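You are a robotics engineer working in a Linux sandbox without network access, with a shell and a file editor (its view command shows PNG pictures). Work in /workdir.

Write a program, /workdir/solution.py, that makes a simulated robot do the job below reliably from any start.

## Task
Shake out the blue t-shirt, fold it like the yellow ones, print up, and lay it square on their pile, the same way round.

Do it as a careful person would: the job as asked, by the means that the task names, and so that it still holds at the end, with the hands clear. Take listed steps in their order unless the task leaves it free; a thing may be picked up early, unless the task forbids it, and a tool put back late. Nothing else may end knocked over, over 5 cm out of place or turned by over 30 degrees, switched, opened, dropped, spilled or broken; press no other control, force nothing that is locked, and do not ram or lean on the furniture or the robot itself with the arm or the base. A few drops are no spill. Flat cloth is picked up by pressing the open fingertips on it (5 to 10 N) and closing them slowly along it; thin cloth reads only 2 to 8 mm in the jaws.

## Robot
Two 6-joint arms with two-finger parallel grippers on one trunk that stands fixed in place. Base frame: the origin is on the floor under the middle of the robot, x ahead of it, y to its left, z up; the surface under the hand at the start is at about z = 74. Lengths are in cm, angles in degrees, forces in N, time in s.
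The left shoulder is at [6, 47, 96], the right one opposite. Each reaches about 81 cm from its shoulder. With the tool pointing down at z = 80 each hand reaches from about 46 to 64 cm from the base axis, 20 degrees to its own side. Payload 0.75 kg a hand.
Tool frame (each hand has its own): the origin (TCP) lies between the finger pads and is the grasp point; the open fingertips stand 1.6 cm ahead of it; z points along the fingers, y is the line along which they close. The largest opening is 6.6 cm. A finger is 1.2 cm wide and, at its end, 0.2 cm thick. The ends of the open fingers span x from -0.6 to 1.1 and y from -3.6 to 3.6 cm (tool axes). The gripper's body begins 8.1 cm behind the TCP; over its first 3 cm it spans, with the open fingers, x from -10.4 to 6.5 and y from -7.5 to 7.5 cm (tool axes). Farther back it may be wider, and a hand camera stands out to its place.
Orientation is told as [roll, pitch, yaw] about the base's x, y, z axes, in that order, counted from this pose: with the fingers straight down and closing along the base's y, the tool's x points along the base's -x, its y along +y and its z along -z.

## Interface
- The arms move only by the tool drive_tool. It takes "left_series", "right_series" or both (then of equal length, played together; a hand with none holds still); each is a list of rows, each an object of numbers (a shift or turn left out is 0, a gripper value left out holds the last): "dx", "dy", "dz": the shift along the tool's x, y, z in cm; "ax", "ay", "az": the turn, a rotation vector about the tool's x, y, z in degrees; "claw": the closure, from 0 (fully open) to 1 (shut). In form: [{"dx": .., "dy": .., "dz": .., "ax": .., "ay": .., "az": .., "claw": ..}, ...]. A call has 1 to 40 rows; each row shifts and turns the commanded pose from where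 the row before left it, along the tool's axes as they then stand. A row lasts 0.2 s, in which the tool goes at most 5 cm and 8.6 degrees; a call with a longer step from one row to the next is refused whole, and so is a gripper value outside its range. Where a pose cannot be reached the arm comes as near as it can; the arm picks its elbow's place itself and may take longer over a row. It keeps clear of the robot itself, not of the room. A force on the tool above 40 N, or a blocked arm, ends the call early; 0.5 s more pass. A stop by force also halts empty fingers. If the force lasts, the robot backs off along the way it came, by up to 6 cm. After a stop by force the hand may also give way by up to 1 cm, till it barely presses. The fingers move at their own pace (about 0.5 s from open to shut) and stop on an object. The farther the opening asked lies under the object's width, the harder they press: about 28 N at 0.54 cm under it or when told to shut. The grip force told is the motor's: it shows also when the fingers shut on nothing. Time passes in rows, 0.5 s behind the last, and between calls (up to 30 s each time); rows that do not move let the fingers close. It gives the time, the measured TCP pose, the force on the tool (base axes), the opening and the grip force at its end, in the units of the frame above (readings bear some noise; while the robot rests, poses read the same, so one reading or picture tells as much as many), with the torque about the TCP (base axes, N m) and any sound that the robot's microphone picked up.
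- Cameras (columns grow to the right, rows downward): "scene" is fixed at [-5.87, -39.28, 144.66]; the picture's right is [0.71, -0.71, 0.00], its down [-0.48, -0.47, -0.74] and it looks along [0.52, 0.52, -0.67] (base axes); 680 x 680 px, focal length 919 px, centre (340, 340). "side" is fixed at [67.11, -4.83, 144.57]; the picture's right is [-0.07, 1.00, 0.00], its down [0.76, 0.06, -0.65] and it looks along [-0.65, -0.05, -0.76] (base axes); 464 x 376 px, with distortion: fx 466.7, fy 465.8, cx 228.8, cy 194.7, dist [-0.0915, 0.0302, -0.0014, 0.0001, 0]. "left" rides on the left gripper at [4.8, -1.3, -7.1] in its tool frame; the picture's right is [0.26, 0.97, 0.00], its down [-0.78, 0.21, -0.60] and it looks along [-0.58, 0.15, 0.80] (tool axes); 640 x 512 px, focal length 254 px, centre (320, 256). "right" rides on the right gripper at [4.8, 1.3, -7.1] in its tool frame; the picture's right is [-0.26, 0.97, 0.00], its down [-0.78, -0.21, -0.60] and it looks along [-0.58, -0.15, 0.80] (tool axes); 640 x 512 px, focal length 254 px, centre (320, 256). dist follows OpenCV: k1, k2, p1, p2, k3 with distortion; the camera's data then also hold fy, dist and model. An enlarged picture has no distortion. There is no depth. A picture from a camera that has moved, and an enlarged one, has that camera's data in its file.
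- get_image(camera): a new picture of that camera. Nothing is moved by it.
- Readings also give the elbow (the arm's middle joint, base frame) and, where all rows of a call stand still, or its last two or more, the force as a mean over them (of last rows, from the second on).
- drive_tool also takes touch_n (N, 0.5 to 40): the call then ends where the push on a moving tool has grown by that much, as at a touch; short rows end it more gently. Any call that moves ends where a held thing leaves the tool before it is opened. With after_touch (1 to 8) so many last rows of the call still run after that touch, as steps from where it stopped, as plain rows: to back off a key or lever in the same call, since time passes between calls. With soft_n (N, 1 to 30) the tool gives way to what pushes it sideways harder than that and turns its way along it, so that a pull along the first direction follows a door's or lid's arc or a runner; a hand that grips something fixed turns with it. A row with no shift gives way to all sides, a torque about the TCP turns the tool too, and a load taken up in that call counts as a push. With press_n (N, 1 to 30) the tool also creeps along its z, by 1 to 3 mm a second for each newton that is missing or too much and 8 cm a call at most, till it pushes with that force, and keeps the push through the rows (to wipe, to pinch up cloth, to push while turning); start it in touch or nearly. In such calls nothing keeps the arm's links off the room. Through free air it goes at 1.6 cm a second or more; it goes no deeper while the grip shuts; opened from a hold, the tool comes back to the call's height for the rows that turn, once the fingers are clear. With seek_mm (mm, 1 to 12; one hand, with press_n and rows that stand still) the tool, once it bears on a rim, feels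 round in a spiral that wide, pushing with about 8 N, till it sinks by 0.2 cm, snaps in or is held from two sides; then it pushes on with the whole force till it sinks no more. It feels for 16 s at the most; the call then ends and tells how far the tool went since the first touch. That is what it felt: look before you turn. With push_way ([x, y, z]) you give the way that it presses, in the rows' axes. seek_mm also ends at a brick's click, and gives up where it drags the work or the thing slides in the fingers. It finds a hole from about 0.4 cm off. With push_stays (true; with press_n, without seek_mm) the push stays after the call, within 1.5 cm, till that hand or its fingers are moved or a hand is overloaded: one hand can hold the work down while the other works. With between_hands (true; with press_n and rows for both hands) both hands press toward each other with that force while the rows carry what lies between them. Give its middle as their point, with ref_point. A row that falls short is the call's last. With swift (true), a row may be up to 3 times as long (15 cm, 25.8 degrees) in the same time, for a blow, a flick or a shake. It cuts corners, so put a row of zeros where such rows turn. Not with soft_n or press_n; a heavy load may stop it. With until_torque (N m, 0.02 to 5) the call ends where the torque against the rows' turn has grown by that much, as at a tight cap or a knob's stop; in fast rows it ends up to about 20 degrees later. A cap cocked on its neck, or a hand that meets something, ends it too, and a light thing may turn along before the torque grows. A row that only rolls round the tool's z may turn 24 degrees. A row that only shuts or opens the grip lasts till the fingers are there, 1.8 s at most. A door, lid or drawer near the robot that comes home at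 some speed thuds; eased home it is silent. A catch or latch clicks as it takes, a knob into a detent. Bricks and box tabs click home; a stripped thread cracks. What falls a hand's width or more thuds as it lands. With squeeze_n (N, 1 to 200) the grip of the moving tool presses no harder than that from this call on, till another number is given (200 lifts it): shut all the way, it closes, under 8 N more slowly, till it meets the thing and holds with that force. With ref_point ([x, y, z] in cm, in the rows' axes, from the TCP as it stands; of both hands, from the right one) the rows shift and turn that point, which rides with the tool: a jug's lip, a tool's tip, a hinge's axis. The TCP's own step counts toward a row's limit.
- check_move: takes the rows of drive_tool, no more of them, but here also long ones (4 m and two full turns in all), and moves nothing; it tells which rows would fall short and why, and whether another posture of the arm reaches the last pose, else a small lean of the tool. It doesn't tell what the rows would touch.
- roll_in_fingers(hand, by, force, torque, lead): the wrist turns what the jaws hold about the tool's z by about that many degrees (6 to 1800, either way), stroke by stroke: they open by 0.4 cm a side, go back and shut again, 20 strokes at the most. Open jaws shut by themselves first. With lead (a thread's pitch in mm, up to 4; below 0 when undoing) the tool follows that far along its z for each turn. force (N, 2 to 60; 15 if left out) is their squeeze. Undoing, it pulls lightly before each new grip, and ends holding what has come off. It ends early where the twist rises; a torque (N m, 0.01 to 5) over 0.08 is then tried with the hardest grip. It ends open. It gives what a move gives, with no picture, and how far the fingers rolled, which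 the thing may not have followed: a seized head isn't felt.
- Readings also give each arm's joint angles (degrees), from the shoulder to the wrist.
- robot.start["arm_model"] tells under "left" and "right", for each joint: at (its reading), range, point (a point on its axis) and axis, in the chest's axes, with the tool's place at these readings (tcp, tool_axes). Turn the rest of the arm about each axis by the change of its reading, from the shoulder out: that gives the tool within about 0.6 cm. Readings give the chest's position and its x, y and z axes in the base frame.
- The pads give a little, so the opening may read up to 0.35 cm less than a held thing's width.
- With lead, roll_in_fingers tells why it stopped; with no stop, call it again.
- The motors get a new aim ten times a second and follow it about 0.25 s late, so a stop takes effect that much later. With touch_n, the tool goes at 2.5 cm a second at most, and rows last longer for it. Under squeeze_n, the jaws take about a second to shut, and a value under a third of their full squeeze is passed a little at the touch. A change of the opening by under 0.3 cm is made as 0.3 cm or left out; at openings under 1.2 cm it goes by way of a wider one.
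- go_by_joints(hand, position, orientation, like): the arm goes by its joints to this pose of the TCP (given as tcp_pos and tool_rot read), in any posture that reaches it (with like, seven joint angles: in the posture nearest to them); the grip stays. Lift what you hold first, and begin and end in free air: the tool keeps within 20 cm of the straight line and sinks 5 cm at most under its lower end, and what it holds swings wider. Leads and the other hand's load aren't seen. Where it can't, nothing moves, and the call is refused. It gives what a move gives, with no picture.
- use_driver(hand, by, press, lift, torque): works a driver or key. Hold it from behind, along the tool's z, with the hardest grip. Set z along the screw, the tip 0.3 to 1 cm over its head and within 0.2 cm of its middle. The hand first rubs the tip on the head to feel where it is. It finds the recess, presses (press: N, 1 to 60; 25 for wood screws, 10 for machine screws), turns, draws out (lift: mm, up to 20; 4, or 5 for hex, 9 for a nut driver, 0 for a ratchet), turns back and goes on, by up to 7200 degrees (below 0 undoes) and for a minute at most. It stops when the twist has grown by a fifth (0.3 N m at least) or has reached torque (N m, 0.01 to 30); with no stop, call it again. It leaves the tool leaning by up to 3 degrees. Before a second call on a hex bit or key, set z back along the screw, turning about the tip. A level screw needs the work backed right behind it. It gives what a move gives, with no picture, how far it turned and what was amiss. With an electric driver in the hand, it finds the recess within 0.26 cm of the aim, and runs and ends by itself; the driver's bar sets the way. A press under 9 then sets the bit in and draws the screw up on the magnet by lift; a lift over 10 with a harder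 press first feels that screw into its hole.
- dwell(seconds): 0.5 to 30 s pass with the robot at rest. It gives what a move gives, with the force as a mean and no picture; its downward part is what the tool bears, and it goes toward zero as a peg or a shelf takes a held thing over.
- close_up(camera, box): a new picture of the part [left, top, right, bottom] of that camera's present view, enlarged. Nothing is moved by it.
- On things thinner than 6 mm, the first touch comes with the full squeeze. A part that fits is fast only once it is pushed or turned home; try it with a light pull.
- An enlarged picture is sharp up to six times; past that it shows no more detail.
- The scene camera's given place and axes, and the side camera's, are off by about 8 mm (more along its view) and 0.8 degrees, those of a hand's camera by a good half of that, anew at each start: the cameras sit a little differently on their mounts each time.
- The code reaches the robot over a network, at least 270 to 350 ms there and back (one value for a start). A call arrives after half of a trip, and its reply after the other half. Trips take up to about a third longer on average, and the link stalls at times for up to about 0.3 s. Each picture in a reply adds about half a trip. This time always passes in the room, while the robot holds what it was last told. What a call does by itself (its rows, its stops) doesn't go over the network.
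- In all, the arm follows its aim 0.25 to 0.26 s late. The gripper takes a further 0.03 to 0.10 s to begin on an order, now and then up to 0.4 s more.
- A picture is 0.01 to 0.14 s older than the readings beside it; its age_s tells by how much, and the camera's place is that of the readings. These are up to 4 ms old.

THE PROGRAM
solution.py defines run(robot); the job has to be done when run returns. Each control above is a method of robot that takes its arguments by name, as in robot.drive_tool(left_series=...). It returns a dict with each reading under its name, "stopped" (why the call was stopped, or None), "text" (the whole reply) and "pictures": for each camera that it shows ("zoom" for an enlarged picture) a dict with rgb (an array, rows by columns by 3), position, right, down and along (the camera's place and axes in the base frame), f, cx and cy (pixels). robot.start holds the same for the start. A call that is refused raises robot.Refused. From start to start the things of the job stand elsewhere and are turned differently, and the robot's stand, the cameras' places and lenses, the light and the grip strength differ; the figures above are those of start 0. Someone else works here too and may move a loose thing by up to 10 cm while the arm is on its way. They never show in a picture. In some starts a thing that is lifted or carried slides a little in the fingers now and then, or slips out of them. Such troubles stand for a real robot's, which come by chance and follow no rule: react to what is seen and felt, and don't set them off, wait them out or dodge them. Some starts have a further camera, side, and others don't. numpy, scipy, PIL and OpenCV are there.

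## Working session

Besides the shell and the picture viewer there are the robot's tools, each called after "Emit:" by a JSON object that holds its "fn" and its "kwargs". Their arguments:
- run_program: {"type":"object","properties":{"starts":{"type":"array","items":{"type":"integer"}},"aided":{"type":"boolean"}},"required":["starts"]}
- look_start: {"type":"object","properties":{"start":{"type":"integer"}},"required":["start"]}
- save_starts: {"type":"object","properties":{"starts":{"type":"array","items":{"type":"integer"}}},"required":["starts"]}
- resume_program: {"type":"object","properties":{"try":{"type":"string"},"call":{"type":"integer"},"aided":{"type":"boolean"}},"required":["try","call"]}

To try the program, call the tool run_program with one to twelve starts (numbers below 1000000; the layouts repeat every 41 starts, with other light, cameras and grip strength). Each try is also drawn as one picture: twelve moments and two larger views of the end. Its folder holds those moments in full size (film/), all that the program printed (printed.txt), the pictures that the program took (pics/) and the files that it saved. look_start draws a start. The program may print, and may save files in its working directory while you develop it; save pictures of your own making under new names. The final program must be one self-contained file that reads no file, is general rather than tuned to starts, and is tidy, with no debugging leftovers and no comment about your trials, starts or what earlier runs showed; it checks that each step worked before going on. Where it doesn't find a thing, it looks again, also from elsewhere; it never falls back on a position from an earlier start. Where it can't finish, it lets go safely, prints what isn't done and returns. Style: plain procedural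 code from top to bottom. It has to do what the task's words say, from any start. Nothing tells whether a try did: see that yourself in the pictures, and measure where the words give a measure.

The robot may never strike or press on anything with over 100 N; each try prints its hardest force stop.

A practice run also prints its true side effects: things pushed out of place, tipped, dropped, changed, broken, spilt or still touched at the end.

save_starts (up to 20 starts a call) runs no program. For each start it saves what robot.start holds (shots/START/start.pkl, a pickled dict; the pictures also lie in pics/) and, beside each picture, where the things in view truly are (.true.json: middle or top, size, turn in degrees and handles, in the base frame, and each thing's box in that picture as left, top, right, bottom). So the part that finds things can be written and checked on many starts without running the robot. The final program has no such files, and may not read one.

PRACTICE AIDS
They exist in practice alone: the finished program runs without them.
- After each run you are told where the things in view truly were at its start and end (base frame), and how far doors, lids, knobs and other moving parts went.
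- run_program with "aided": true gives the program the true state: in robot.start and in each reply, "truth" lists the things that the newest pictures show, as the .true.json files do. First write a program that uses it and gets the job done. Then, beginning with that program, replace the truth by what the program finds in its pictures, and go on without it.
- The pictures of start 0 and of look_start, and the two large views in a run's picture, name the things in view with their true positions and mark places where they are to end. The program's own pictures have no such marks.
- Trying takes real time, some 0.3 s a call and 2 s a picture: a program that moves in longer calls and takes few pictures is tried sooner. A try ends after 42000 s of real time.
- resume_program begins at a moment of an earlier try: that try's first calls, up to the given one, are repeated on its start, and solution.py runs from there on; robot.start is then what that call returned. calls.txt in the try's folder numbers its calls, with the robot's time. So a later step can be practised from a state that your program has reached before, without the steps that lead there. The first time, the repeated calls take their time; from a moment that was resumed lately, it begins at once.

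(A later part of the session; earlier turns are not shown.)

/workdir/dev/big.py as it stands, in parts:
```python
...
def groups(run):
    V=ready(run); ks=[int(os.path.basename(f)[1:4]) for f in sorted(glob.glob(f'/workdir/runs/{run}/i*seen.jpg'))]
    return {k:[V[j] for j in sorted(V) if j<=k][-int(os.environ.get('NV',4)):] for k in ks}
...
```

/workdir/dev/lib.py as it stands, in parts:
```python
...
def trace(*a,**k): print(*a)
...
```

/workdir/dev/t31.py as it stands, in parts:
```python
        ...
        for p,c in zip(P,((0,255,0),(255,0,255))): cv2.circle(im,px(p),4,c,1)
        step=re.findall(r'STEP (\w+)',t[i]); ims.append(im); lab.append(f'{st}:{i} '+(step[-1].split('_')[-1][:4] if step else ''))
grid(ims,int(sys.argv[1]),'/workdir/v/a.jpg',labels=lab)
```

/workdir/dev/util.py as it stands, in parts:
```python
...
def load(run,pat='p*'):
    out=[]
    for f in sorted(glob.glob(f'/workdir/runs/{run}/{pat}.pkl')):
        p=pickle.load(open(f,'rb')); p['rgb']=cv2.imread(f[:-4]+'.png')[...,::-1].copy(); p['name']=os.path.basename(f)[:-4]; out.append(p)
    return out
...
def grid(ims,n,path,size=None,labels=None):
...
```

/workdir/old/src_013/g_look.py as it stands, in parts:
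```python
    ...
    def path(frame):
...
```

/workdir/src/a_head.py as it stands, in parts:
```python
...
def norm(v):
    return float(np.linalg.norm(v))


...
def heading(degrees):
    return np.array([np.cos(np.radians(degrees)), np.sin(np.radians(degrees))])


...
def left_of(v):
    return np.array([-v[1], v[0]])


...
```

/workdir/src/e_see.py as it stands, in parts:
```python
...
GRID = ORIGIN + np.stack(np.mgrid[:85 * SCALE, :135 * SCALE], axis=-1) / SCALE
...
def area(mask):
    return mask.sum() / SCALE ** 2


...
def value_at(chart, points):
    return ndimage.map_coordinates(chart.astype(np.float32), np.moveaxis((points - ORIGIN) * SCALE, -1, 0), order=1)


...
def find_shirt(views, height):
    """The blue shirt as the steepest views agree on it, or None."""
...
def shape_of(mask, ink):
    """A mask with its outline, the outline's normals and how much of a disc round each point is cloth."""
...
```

View /workdir/v/a.jpg

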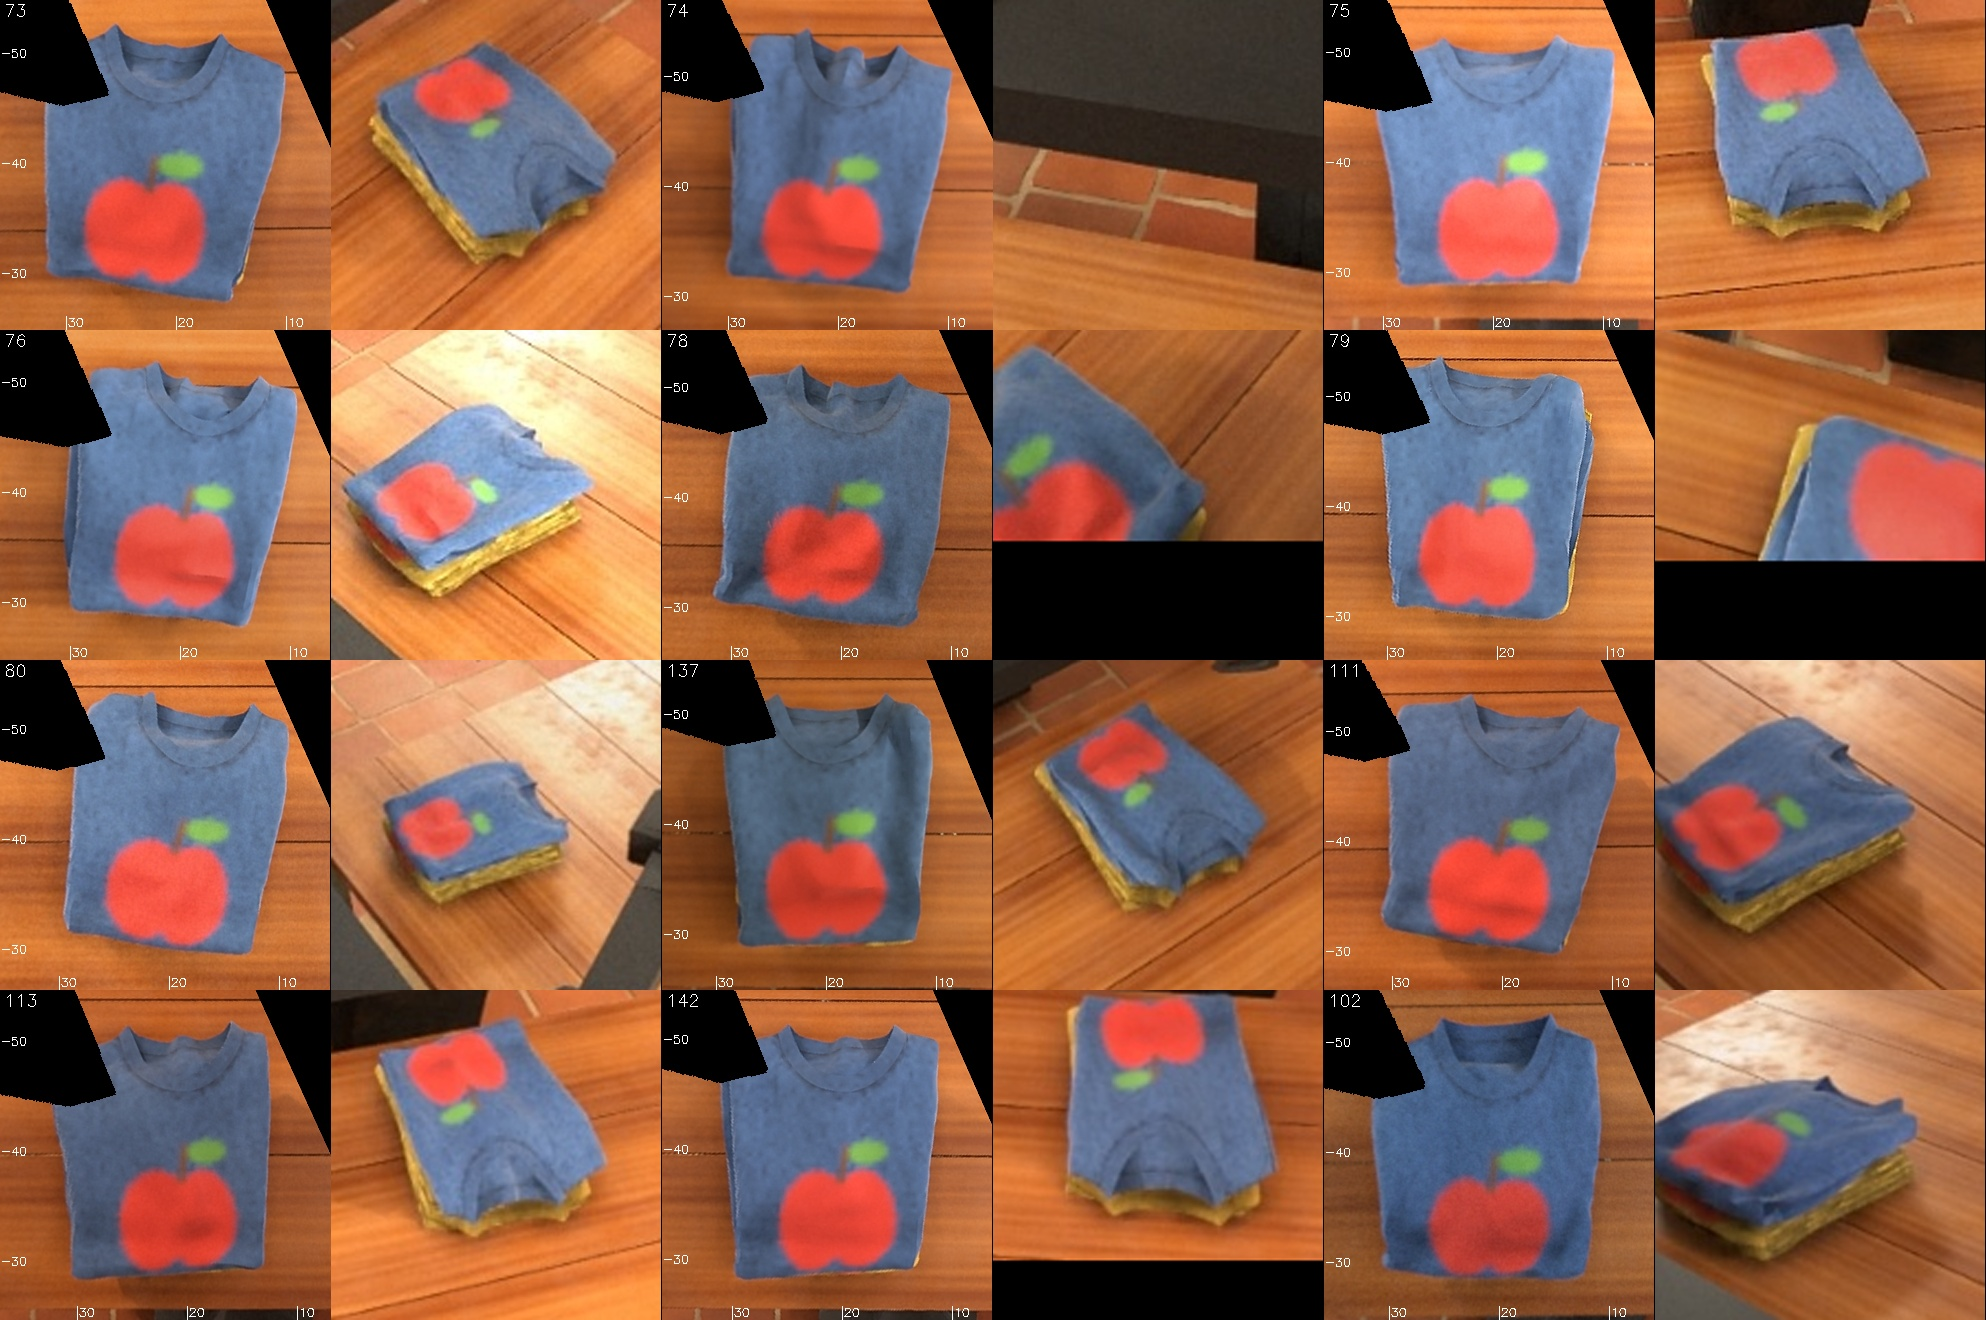

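```bash
cd /workdir/dev; cat t29.py; for b in 014 015 016; do python3 t29.py $b 2>&1 | tail -14; done; diff <(cat ../old/src_015/i_fold.py) ../src/i_fold.py; ls ../old
```

```text
# growth per side against grip width at the cross-fold pinch
import subprocess,sys,re,glob,os,numpy as np
runs=[os.path.basename(d).replace('start','') for b in sys.argv[1:] for d in sorted(glob.glob(f'/workdir/runs/{b}_*'))]
out=subprocess.run(['python3','t21.py']+runs,capture_output=True,text=True); L=out.stdout.strip().split('\n'); print(out.stderr[-300:])
R=[]
for i in range(0,len(L),3):
    a=L[i].split()[0]; r,s=a.split('_'); t=open(f'/workdir/runs/{r}_start{s}/trace.txt').read(); pre,post=t.split('\nlay ')[:2]
    w=[float(x) for x in re.findall(r' w (\S+)',pre)[-2:]]; w2=[float(x) for x in re.findall(r' w (\S+)',post)[:2]]
    F=re.findall(r'F \[(.*?)\]',pre)[-2:]; pin=[l for l in pre.split('\n') if l.startswith('pinch')][-1]; p=[float(x) for x in re.findall(r'-?\d+\.?\d*',pin)]
    row=''
    for k in (0,1):
        v=[float(x) for x in re.findall(r'-?\d+\.\d',L[i+1+k])]; st,pk=np.array(v[:5]),np.array(v[5:11])
        R.append([k,w[k],w2[k],st[2:].mean(),pk[:2].mean()-st[2],pk.max()-st[2:].mean(),pk.max(),float(F[k].replace(',',' ').split()[2]),p[4*k+3]])
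        row+='  | w %.2f %.2f strip %.1f fold %+.1f collar %+.1f = %.1f Fz %5.1f lean %2.0f'%tuple(R[-1][1:])
    print('%-8s'%a,row)
R=np.array(R); np.save('/tmp/t29.npy',R); np.set_printoptions(precision=2,suppress=True); print(np.corrcoef(R.T)[[4,5,6]])

014_62     | w 0.76 0.68 strip 9.6 fold +0.3 collar +1.0 = 10.6 Fz  12.6 lean 21  | w 0.70 0.65 strip 8.5 fold +0.4 collar +0.5 = 9.0 Fz  11.3 lean 39
014_64     | w 0.65 0.65 strip 10.1 fold +0.4 collar +1.3 = 11.4 Fz  11.5 lean 21  | w 0.93 0.84 strip 8.9 fold +0.1 collar +0.3 = 9.2 Fz  13.8 lean 39
014_65     | w 0.67 0.64 strip 8.0 fold +0.4 collar +1.6 = 9.6 Fz  10.7 lean 21  | w 0.71 0.69 strip 8.5 fold +0.4 collar +1.3 = 9.8 Fz  11.0 lean 39
014_67     | w 0.70 0.66 strip 8.5 fold +0.1 collar +1.5 = 10.0 Fz  12.3 lean 21  | w 0.70 0.65 strip 9.2 fold +0.6 collar +1.0 = 10.2 Fz  13.1 lean 39
014_69     | w 0.70 0.68 strip 9.9 fold +0.1 collar +1.9 = 11.8 Fz  11.0 lean 21  | w 0.75 0.70 strip 8.8 fold +0.3 collar +1.2 = 10.0 Fz  15.8 lean 39
014_71     | w 0.72 0.68 strip 8.5 fold -0.2 collar +1.9 = 10.4 Fz  12.8 lean 21  | w 0.68 0.65 strip 9.3 fold +0.3 collar +1.3 = 10.6 Fz  13.7 lean 39
014_85     | w 0.67 0.67 strip 9.0 fold +0.1 collar +1.0 = 10.0 Fz  12.5 lean 21  | w 0.74 0.70 strip 8.7 fold +0.7 collar +1.3 = 10.0 Fz  15.5 lean 39
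[[ 0.51 -0.18 -0.24  0.03  1.   -0.27 -0.14  0.17  0.51]
 [-0.54 -0.54 -0.47 -0.01 -0.27  1.    0.61 -0.22 -0.54]
 [-0.49 -0.39 -0.31  0.79 -0.14  0.61  1.   -0.15 -0.49]]
015_111    | w 0.68 0.65 strip 9.1 fold +0.2 collar +1.1 = 10.2 Fz  10.8 lean 21  | w 0.73 0.68 strip 8.3 fold -0.1 collar +1.9 = 10.2 Fz  16.7 lean 39
015_113    | w 0.68 0.65 strip 9.4 fold +0.7 collar +1.8 = 11.2 Fz   9.5 lean 21  | w 0.70 0.68 strip 8.0 fold +0.2 collar +0.4 = 8.4 Fz  14.4 lean 39
015_137    | w 0.73 0.69 strip 7.3 fold +0.4 collar +2.1 = 9.4 Fz  10.4 lean 21  | w 0.76 0.69 strip 7.9 fold +0.4 collar +1.5 = 9.4 Fz  14.0 lean 39
015_142    | w 0.72 0.70 strip 8.7 fold +0.5 collar +1.7 = 10.4 Fz  10.3 lean 21  | w 0.74 0.67 strip 7.6 fold +0.1 collar +1.6 = 9.2 Fz  14.9 lean 39
015_73     | w 0.87 0.55 strip 8.1 fold +0.9 collar +2.1 = 10.2 Fz  10.5 lean 21  | w 0.66 0.64 strip 7.1 fold +2.1 collar +4.1 = 11.2 Fz  14.2 lean 39
015_74     | w 0.67 0.64 strip 7.7 fold +0.6 collar +1.5 = 9.2 Fz  10.1 lean 21  | w 0.70 0.67 strip 8.3 fold +0.8 collar +2.1 = 10.4 Fz  14.3 lean 39
015_75     | w 0.67 0.63 strip 9.0 fold +0.4 collar +2.2 = 11.2 Fz  12.9 lean 21  | w 0.78 0.70 strip 7.7 fold +0.2 collar +2.5 = 10.2 Fz  13.1 lean 39
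015_76     | w 0.68 0.65 strip 8.9 fold +0.7 collar +1.5 = 10.4 Fz   9.5 lean 21  | w 0.90 0.74 strip 8.1 fold +0.2 collar +1.7 = 9.8 Fz  17.0 lean 39
015_78     | w 0.67 0.64 strip 8.9 fold +0.2 collar +0.5 = 9.4 Fz  13.1 lean 21  | w 0.78 0.72 strip 9.0 fold +0.5 collar +1.6 = 10.6 Fz  12.8 lean 39
015_79     | w 0.67 0.64 strip 7.8 fold -0.1 collar +1.8 = 9.6 Fz  10.1 lean 21  | w 0.64 0.62 strip 7.7 fold +0.8 collar +1.9 = 9.6 Fz  13.8 lean 39
015_80     | w 0.65 0.61 strip 8.1 fold +0.8 collar +1.5 = 9.6 Fz  12.3 lean 21  | w 0.61 0.50 strip 8.3 fold +0.5 collar +1.3 = 9.6 Fz  14.3 lean 39
[[-0.04  0.   -0.26 -0.23  1.    0.67  0.5  -0.12 -0.04]
 [ 0.03  0.35  0.04 -0.47  0.67  1.    0.64 -0.03  0.03]
 [-0.2   0.12 -0.13  0.37  0.5   0.64  1.   -0.17 -0.2 ]]
016_82     | w 0.64 0.61 strip 7.8 fold +0.1 collar +2.8 = 10.6 Fz   9.8 lean 21  | w 0.74 0.70 strip 9.2 fold -0.1 collar -0.4 = 8.8 Fz  13.6 lean 39
016_83     | w 0.72 0.70 strip 8.6 fold +0.8 collar +2.0 = 10.6 Fz   8.9 lean 21  | w 0.62 0.55 strip 10.0 fold +0.5 collar +0.4 = 10.4 Fz  14.4 lean 39
016_84     | w 0.61 0.61 strip 8.1 fold +0.8 collar +1.7 = 9.8 Fz   9.6 lean 21  | w 0.67 0.64 strip 8.4 fold +0.6 collar +2.8 = 11.2 Fz  15.4 lean 39
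016_86     | w 0.68 0.64 strip 9.3 fold +0.7 collar +1.1 = 10.4 Fz  11.8 lean 21  | w 0.44 0.44 strip 7.9 fold +0.7 collar +1.9 = 9.8 Fz  11.2 lean 39
016_87     | w 0.75 0.72 strip 9.0 fold +0.3 collar +2.0 = 11.0 Fz   9.8 lean 21  | w 0.82 0.75 strip 7.9 fold +0.6 collar +2.5 = 10.4 Fz  14.4 lean 39
016_88     | w 0.70 0.66 strip 7.6 fold +0.7 collar +2.2 = 9.8 Fz  10.2 lean 21  | w 0.70 0.68 strip 9.0 fold +0.9 collar +1.2 = 10.2 Fz  14.1 lean 39
016_89     | w 0.76 0.72 strip 8.4 fold +0.5 collar +1.6 = 10.0 Fz  10.9 lean 21  | w 0.70 0.63 strip 8.7 fold +0.1 collar +1.3 = 10.0 Fz  17.6 lean 39
016_90     | w 0.76 0.72 strip 7.7 fold +0.7 collar +1.5 = 9.2 Fz  12.9 lean 21  | w 0.70 0.68 strip 8.7 fold +1.0 collar +1.9 = 10.6 Fz  14.3 lean 39
016_92     | w 0.64 0.64 strip 8.5 fold -2.3 collar +1.5 = 10.0 Fz  10.5 lean 21  | w 0.74 0.68 strip 9.3 fold -2.1 collar +0.5 = 9.8 Fz  14.6 lean 39
016_93     | w 0.65 0.65 strip 9.0 fold +0.5 collar +1.2 = 10.2 Fz  10.0 lean 21  | w 0.61 0.58 strip 8.6 fold +0.6 collar +1.8 = 10.4 Fz  12.2 lean 39
016_94     | w 0.65 0.65 strip 8.2 fold +1.1 collar +1.8 = 10.0 Fz  11.6 lean 21  | w 0.65 0.61 strip 7.5 fold +0.4 collar +2.5 = 10.0 Fz  12.7 lean 39
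[[-0.04 -0.08 -0.06 -0.22  1.    0.31  0.2  -0.07 -0.04]
 [-0.19 -0.09 -0.03 -0.73  0.31  1.    0.57 -0.26 -0.19]
 [ 0.   -0.02 -0.02  0.14  0.2   0.57  1.   -0.04  0.  ]]
12c12
<     out, half = SIDE[hand] * lie.across, S.pile.width / 2 - (2.6 if first else 1.75)
---
>     out, half = SIDE[hand] * lie.across, S.pile.width / 2 - (2.25 if first else 1.4)
21c21
<     lift, rest = 15.0, 1.8
---
>     lift, rest = V.lift, 1.8
src_006
src_009
src_011
src_012
src_013
src_015
```

```bash
cd /workdir/dev; cat t30.py; cat big.py; cat lib.py
```

```text
# which pair the recovery would choose on saved states
from lib import *
import lib,big
lib.trace=lambda *a,**k:None
class Done(Exception): pass
ims=[];lab=[]
def fake(shirt,grips,*a): raise Done(grips)
lib.lift_and_shake=fake; lib.make_room=lambda:None
for a in sys.argv[1:]:
    run,idx=a.split(':'); r,st=run.split('_'); G=big.groups(f'{r}_start{st}'); ks=list(G)
    S.pile=SimpleNamespace(middle=np.array([42.,32]),up=heading(0),height=4.,length=22.4,width=18.8); S.load=0; S.nudge={h:np.zeros(3) for h in HANDS}
    for i in idx.split(','):
        V=G[ks[int(i)]]; sh=find_shirt(V,0.3); im=big.hi(V,(24,72,-30,30),4.5); px=lambda p:(int((30-p[1])*4.5),int((72-p[0])*4.5))
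        for c in find_corners(sh): cv2.circle(im,px(c.place),2,(255,255,255),-1)
        for rel,col in (([(62,18.6),(62,-21.4)],(0,255,0)),([(62,-21.4),(62,18.6)],(255,0,255))):
            S.released=[np.array(p) for p in rel]; t=time.time()
            try: spread_by_corners(sh); print(a,i,'none')
            except Done as d: g=d.args[0]; cv2.line(im,px(g['left'].spot),px(g['right'].spot),col,2)
        ims.append(im); lab.append(f'{st}:{i}')
grid(ims,6,'/workdir/v/a.jpg',labels=lab)
from lib import *
import lib
def groups(run):
    V=ready(run); ks=[int(os.path.basename(f)[1:4]) for f in sorted(glob.glob(f'/workdir/runs/{run}/i*seen.jpg'))]
    return {k:[V[j] for j in sorted(V) if j<=k][-int(os.environ.get('NV',4)):] for k in ks}
def hi(views,box,s=10,z=74.3,ticks=True):
    X,Y=np.mgrid[box[1]:box[0]:-1/s,box[3]:box[2]:-1/s]; best=np.full(X.shape,999.); im=np.zeros(X.shape+(3,),np.uint8)
    for v in views:
        C,R=camera_pose(v); r=(np.dstack([X,Y,0*X+z])-C)@R; px=(v.f*r[...,:2]/np.maximum(r[...,2:],1e-3)+v.centre).astype(np.float32).clip(-9,9999)
        a=cv2.remap(v.rgb,px,None,cv2.INTER_CUBIC); ok=cv2.remap((~S.fingers[v.hand]).astype(np.uint8),px,None,0)>0
        sl=np.where(ok,np.hypot(X-C[0],Y-C[1])/(C[2]-z),999); im[sl<best]=a[sl<best]; best=np.minimum(best,sl)
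    if ticks:
        for x in range(-100,100,10):
            if box[0]<x<box[1]: cv2.putText(im,'-%d'%x,(0,int((box[1]-x)*s)+4),0,.4,(255,255,255))
            if box[2]<x<box[3]: cv2.putText(im,'|%d'%x,(int((box[3]-x)*s)-1,im.shape[0]-4),0,.4,(255,255,255))
    return im
if __name__=='__main__':
    # big.py out scale cols box run:idx,idx ...
    out,s,cols=sys.argv[1],float(sys.argv[2]),int(sys.argv[3]); box=eval(sys.argv[4]); ims=[];lab=[]
    for a in sys.argv[5:]:
        run,idx=a.split(':'); r,st=run.split('_'); G=groups(f'{r}_start{st}'); ks=list(G)
        for i in idx.split(','):
            if -len(ks)<=int(i)<len(ks): ims.append(hi(G[ks[int(i)]],box,s)); lab.append(f'{st}:{ks[int(i)]}')
            else: ims.append(np.zeros((4,4,3),np.uint8)); lab.append('')
    grid(ims,cols,f'/workdir/v/{out}.jpg',labels=lab)
import os, sys, glob, pickle, json, time
def _src(parts): return ''.join(open(f).read() for f in sorted(glob.glob('/workdir/src/*.py')) if os.path.basename(f)[0] in parts)
for _f in sorted(glob.glob('/workdir/src/[a-y]_*.py')): exec(compile(open(_f).read(),_f,'exec'))
np.set_printoptions(suppress=True,linewidth=200,precision=2)
def trace(*a,**k): print(*a)
from util import load, grid
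def setup(s):
    st=pickle.load(open(f'/workdir/shots/{s%41 if s%41<40 else 0}/start.pkl','rb')); read_arms(st); S.offset={h:np.zeros(12) for h in HANDS}; return st
def loadv(run):
    out={}
    for f in sorted(glob.glob(f'/workdir/runs/{run}/v*.pkl')):
        d,off,truth=pickle.load(open(f,'rb')); v=SimpleNamespace(**d); v.rgb=cv2.imread(f[:-4]+'.png')[...,::-1].copy(); v.truth=truth; v.off=off
        out[int(os.path.basename(f)[1:4])]=v
    return out
def ready(run):
    setup(0); V=loadv(run); L=list(V.values()); S.offset=L[-1].off
    S.fingers={h:find_fingers([v for v in L[:12] if v.hand==h]) for h in HANDS}
    return V
def orth(v,box=(12,82,-50,35),s=6,z=74.2):
    C,R=camera_pose(v); K=np.array([[v.f,0,v.centre[0]],[0,v.f,v.centre[1]],[0,0,1]])
    H=K@R.T@np.array([[0,-1/s,box[1]-C[0]],[-1/s,0,box[3]-C[1]],[0,0,z-C[2]]]); size=(int((box[3]-box[2])*s),int((box[1]-box[0])*s))
    return cv2.warpPerspective(v.rgb,H,size,flags=cv2.WARP_INVERSE_MAP|cv2.INTER_LINEAR)
_t=open('/workdir/dev/tracer.py').read(); exec(_t[_t.index('def show('):])
```

```bash
cd /workdir/dev; cp -r ../src ../old/src_016; cat > t37.py <<'EOF'
# cache recovery states: mask, ink, ortho picture
from lib import *
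import lib,big
lib.trace=lambda *a,**k:None
out={}
for d in sorted(glob.glob('/workdir/runs/01[56]_*')):
    run=os.path.basename(d); G=big.groups(run); ks=list(G); t=open(d+'/trace.txt').read().split('\nseen ')[1:]
    for i,k in enumerate(ks):
        step=re.findall(r'STEP (\w+)',t[i]); m=re.search(r'\nhem (\S+)',t[i])
        if not m or i<1: continue
        sh=find_shirt(G[k],0.3)
        if sh is None or area(sh.mask)<600: continue
        out[run.replace('start','')+':%d'%i]=(np.packbits(sh.mask),np.packbits(sh.ink),big.hi(G[k],(20,74,-30,28),3.0,ticks=False),step[-1],float(m.group(1)))
pickle.dump(out,open('/workdir/dev/states.pkl','wb')); print(len(out))
EOF
timeout 570 python3 t37.py
```

```text
184
```

```bash
cd /workdir/dev; cat > t38.py <<'EOF'
# tolerant hem fit on cached states
from lib import *
import lib
D=pickle.load(open('states.pkl','rb')); un=lambda b:np.unpackbits(b)[:GRID.shape[0]*GRID.shape[1]].reshape(GRID.shape[:2])>0
def fit(shape,W,H):
    steps=np.arange(-45,45,0.5); fits={w:[] for w in W}
    for angle in range(0,360,4):
        up=heading(angle); places=shape.middle+steps[:,None,None]*up+steps[None,:,None]*left_of(up); cloth=value_at(shape.mask,places)/4
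        for w in W:
            inside=cv2.boxFilter(cloth,-1,(2*w,2*H),anchor=(w,0),normalize=False,borderType=cv2.BORDER_CONSTANT)
            round_=cv2.boxFilter(cloth,-1,(2*w+16,2*H+8),anchor=(w+8,8),normalize=False,borderType=cv2.BORDER_CONSTANT)
            m=w*H-2*inside+round_; fits[w].append((float(m.min()),angle,*places.reshape(-1,2)[m.argmin()]))
    return {w:min(f) for w,f in fits.items()}
R={}
for k,(m,ink,im,step,h) in D.items():
    if h<22 or h>135: continue
    sh=shape_of(un(m),un(ink)); R[k]=(fit(sh,(32,30,28),18),fit(sh,(32,30,28),13))
pickle.dump(R,open('fits.pkl','wb')); print(len(R))
EOF
timeout 570 python3 t38.py
cat > t39.py <<'EOF'
from lib import *
D=pickle.load(open('states.pkl','rb')); R=pickle.load(open('fits.pkl','rb')); s=3.0; px=lambda p:(int((28-p[1])*s),int((74-p[0])*s))
j=int(sys.argv[1]); H=(18,13)[j]; best={k:min((f[0],w,*f[1:]) for w,f in v[j].items()) for k,v in R.items()}; ims=[];lab=[]
for k in sorted(best,key=best.get)[:80]:
    m,w,a,x,y=best[k]; im=D[k][2].copy(); up=heading(a); c=np.array([x,y]); l=left_of(up)*w/2
    cv2.polylines(im,[np.array([px(p) for p in (c+l+H*up,c+l,c-l,c-l+H*up)])],False,(0,255,0),1); ims.append(im); lab.append(f'{k[4:]} {m:.0f}/{D[k][4]:.0f} w{w}')
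grid(ims,10,'/workdir/v/a.jpg',labels=lab)
EOF
python3 t39.py 1
```

```text
132
```

View /workdir/v/a.jpg

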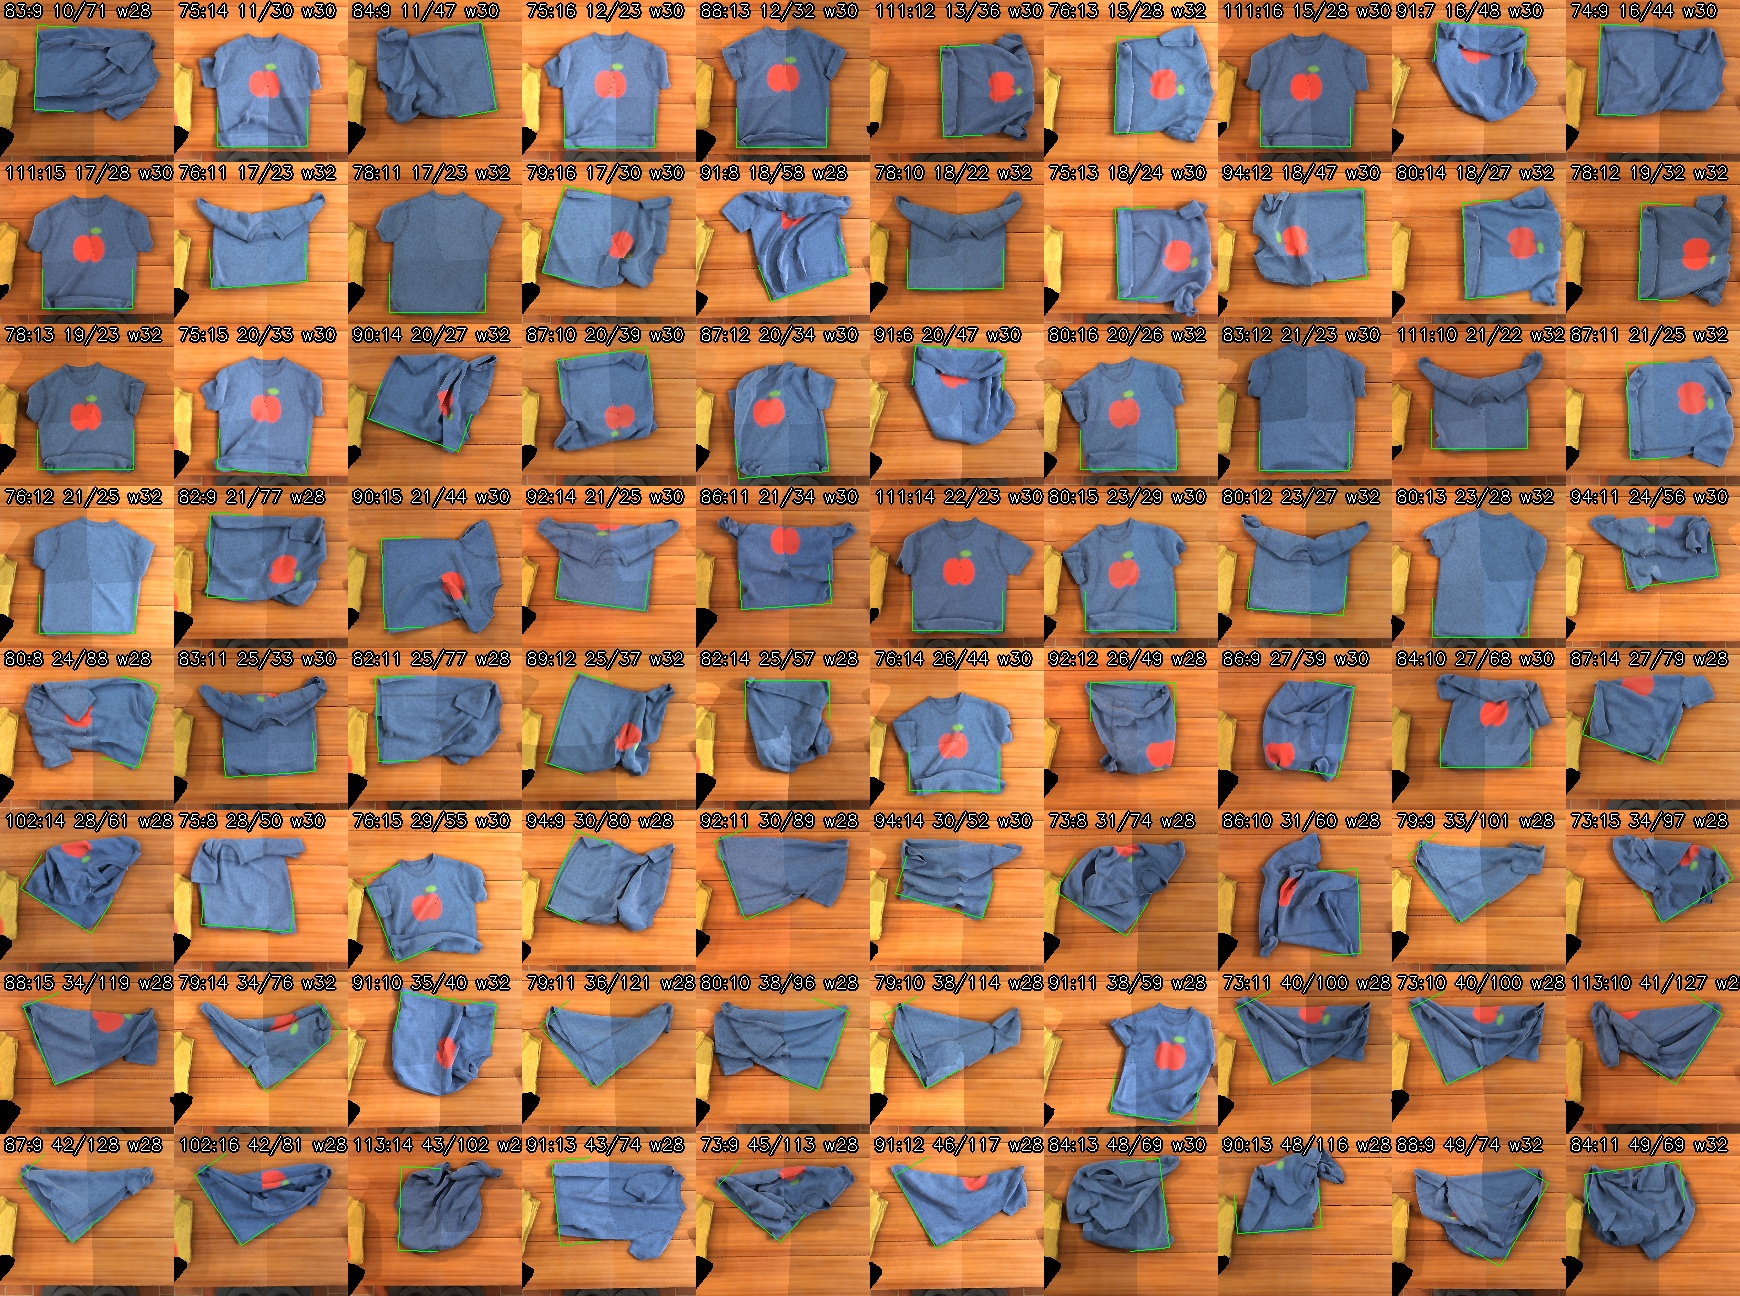

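```bash
cd /workdir/dev; cat > t40.py <<'EOF'
# hem step spans and pulls
import re,glob,numpy as np
for d in sorted(glob.glob('/workdir/runs/01[56]_*')):
    t=open(d+'/trace.txt').read().split('\nseen ')[1:]; row=[]
    for i,x in enumerate(t):
        st=re.findall(r'STEP (\w+)',x)
        if st and st[-1]=='spread_by_hem':
            M=re.findall(r'l goal \[(.*?)\].*?F \[(.*?)\].*\n.*r goal \[(.*?)\].*?F \[(.*?)\]',x)
            for a,fa,b,fb in M:
                a,b=np.array(a.split(),float),np.array(b.split(),float)
                if a[2]>118: row.append('%d: %.1f/%.0f'%(i,np.linalg.norm(a-b),float(fb.split(',')[1])-float(fa.split(',')[1]))); break
    print(d[-12:],'  '.join(row))
EOF
python3 t40.py; grep -h '^span' ../runs/016_start8[2-4]/trace.txt | head -50 | awk '{printf "%s/%s ", $2,$3}'
```

```text
015_start102 1: 28.7/1  7: 28.7/6
015_start111 1: 28.7/4  10: 27.5/0  11: 26.5/4  12: 27.3/7  13: 27.3/5  14: 26.7/4  15: 26.1/8  16: 26.7/9
015_start113 1: 28.3/3
015_start137 1: 28.9/-2  11: 28.5/-3
015_start142 1: 28.9/5  13: 28.4/10  14: 27.5/3  15: 28.1/7  16: 27.1/-1
/015_start73 1: 28.1/-2
/015_start74 1: 28.1/8
/015_start75 1: 28.7/4  11: 28.6/-1  12: 28.1/2  13: 27.7/8  14: 26.1/7  15: 27.5/-0  16: 26.9/6
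/015_start76 1: 28.7/7  11: 28.9/9  12: 27.7/1  13: 28.1/4  14: 26.9/5
/015_start78 1: 28.3/8  10: 28.5/-1  11: 27.6/5  12: 28.0/-1  13: 26.7/9  14: 27.1/1  15: 27.1/3  16: 27.0/0
/015_start79 1: 28.6/2
/015_start80 1: 28.3/5  12: 28.7/3  13: 27.2/-1  14: 28.3/4  15: 27.1/-1  16: 26.7/9
/016_start82 1: 29.1/8
/016_start83 1: 28.7/5  11: 26.9/-1  12: 26.9/-0
/016_start84 1: 28.4/3
/016_start86 1: 28.5/8  9: 29.7/1  11: 27.1/5
/016_start87 1: 28.7/1  10: 27.6/3  11: 27.3/7  12: 25.2/6
/016_start88 1: 28.5/16  10: 28.7/14  11: 28.1/-2  12: 27.7/13  13: 26.5/11
/016_start89 1: 28.9/6  12: 29.1/6
/016_start90 1: 27.7/14  6: 28.3/2  14: 28.5/14  15: 27.9/6
/016_start91 1: 28.7/0  10: 29.1/-1
/016_start92 1: 28.3/-1  14: 27.5/0  15: 26.7/-0
/016_start93 1: 28.3/-1  12: 29.3/-0  13: 28.1/0  14: 28.9/8  15: 27.0/-0
/016_start94 1: 28.0/3
29.40/0.58 32.80/17.30 36.20/16.50 39.60/15.10 43.00/13.40 29.40/8.20 32.80/16.10 36.20/27.60 32.80/18.00 36.20/16.70 39.60/18.40 43.00/30.50 43.00/13.20 36.20/16.90 39.60/19.30 43.00/25.80 39.60/15.10 43.00/13.90 32.80/18.20 36.20/24.90 29.40/16.60 32.80/25.20 36.20/16.70 39.60/19.30 43.00/23.50 29.40/11.19 32.80/13.20 36.20/16.60 39.60/14.20 43.00/14.30 29.40/7.38 32.80/14.10 36.20/15.30 39.60/15.10 43.00/13.60 36.20/16.20 39.60/21.20 43.00/29.50 39.60/15.60 43.00/15.90 32.80/9.20 36.20/16.50 39.60/15.60 43.00/11.80 32.80/3.00 36.20/15.50 39.60/16.40 43.00/14.50 29.40/16.60 32.80/16.30 
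```

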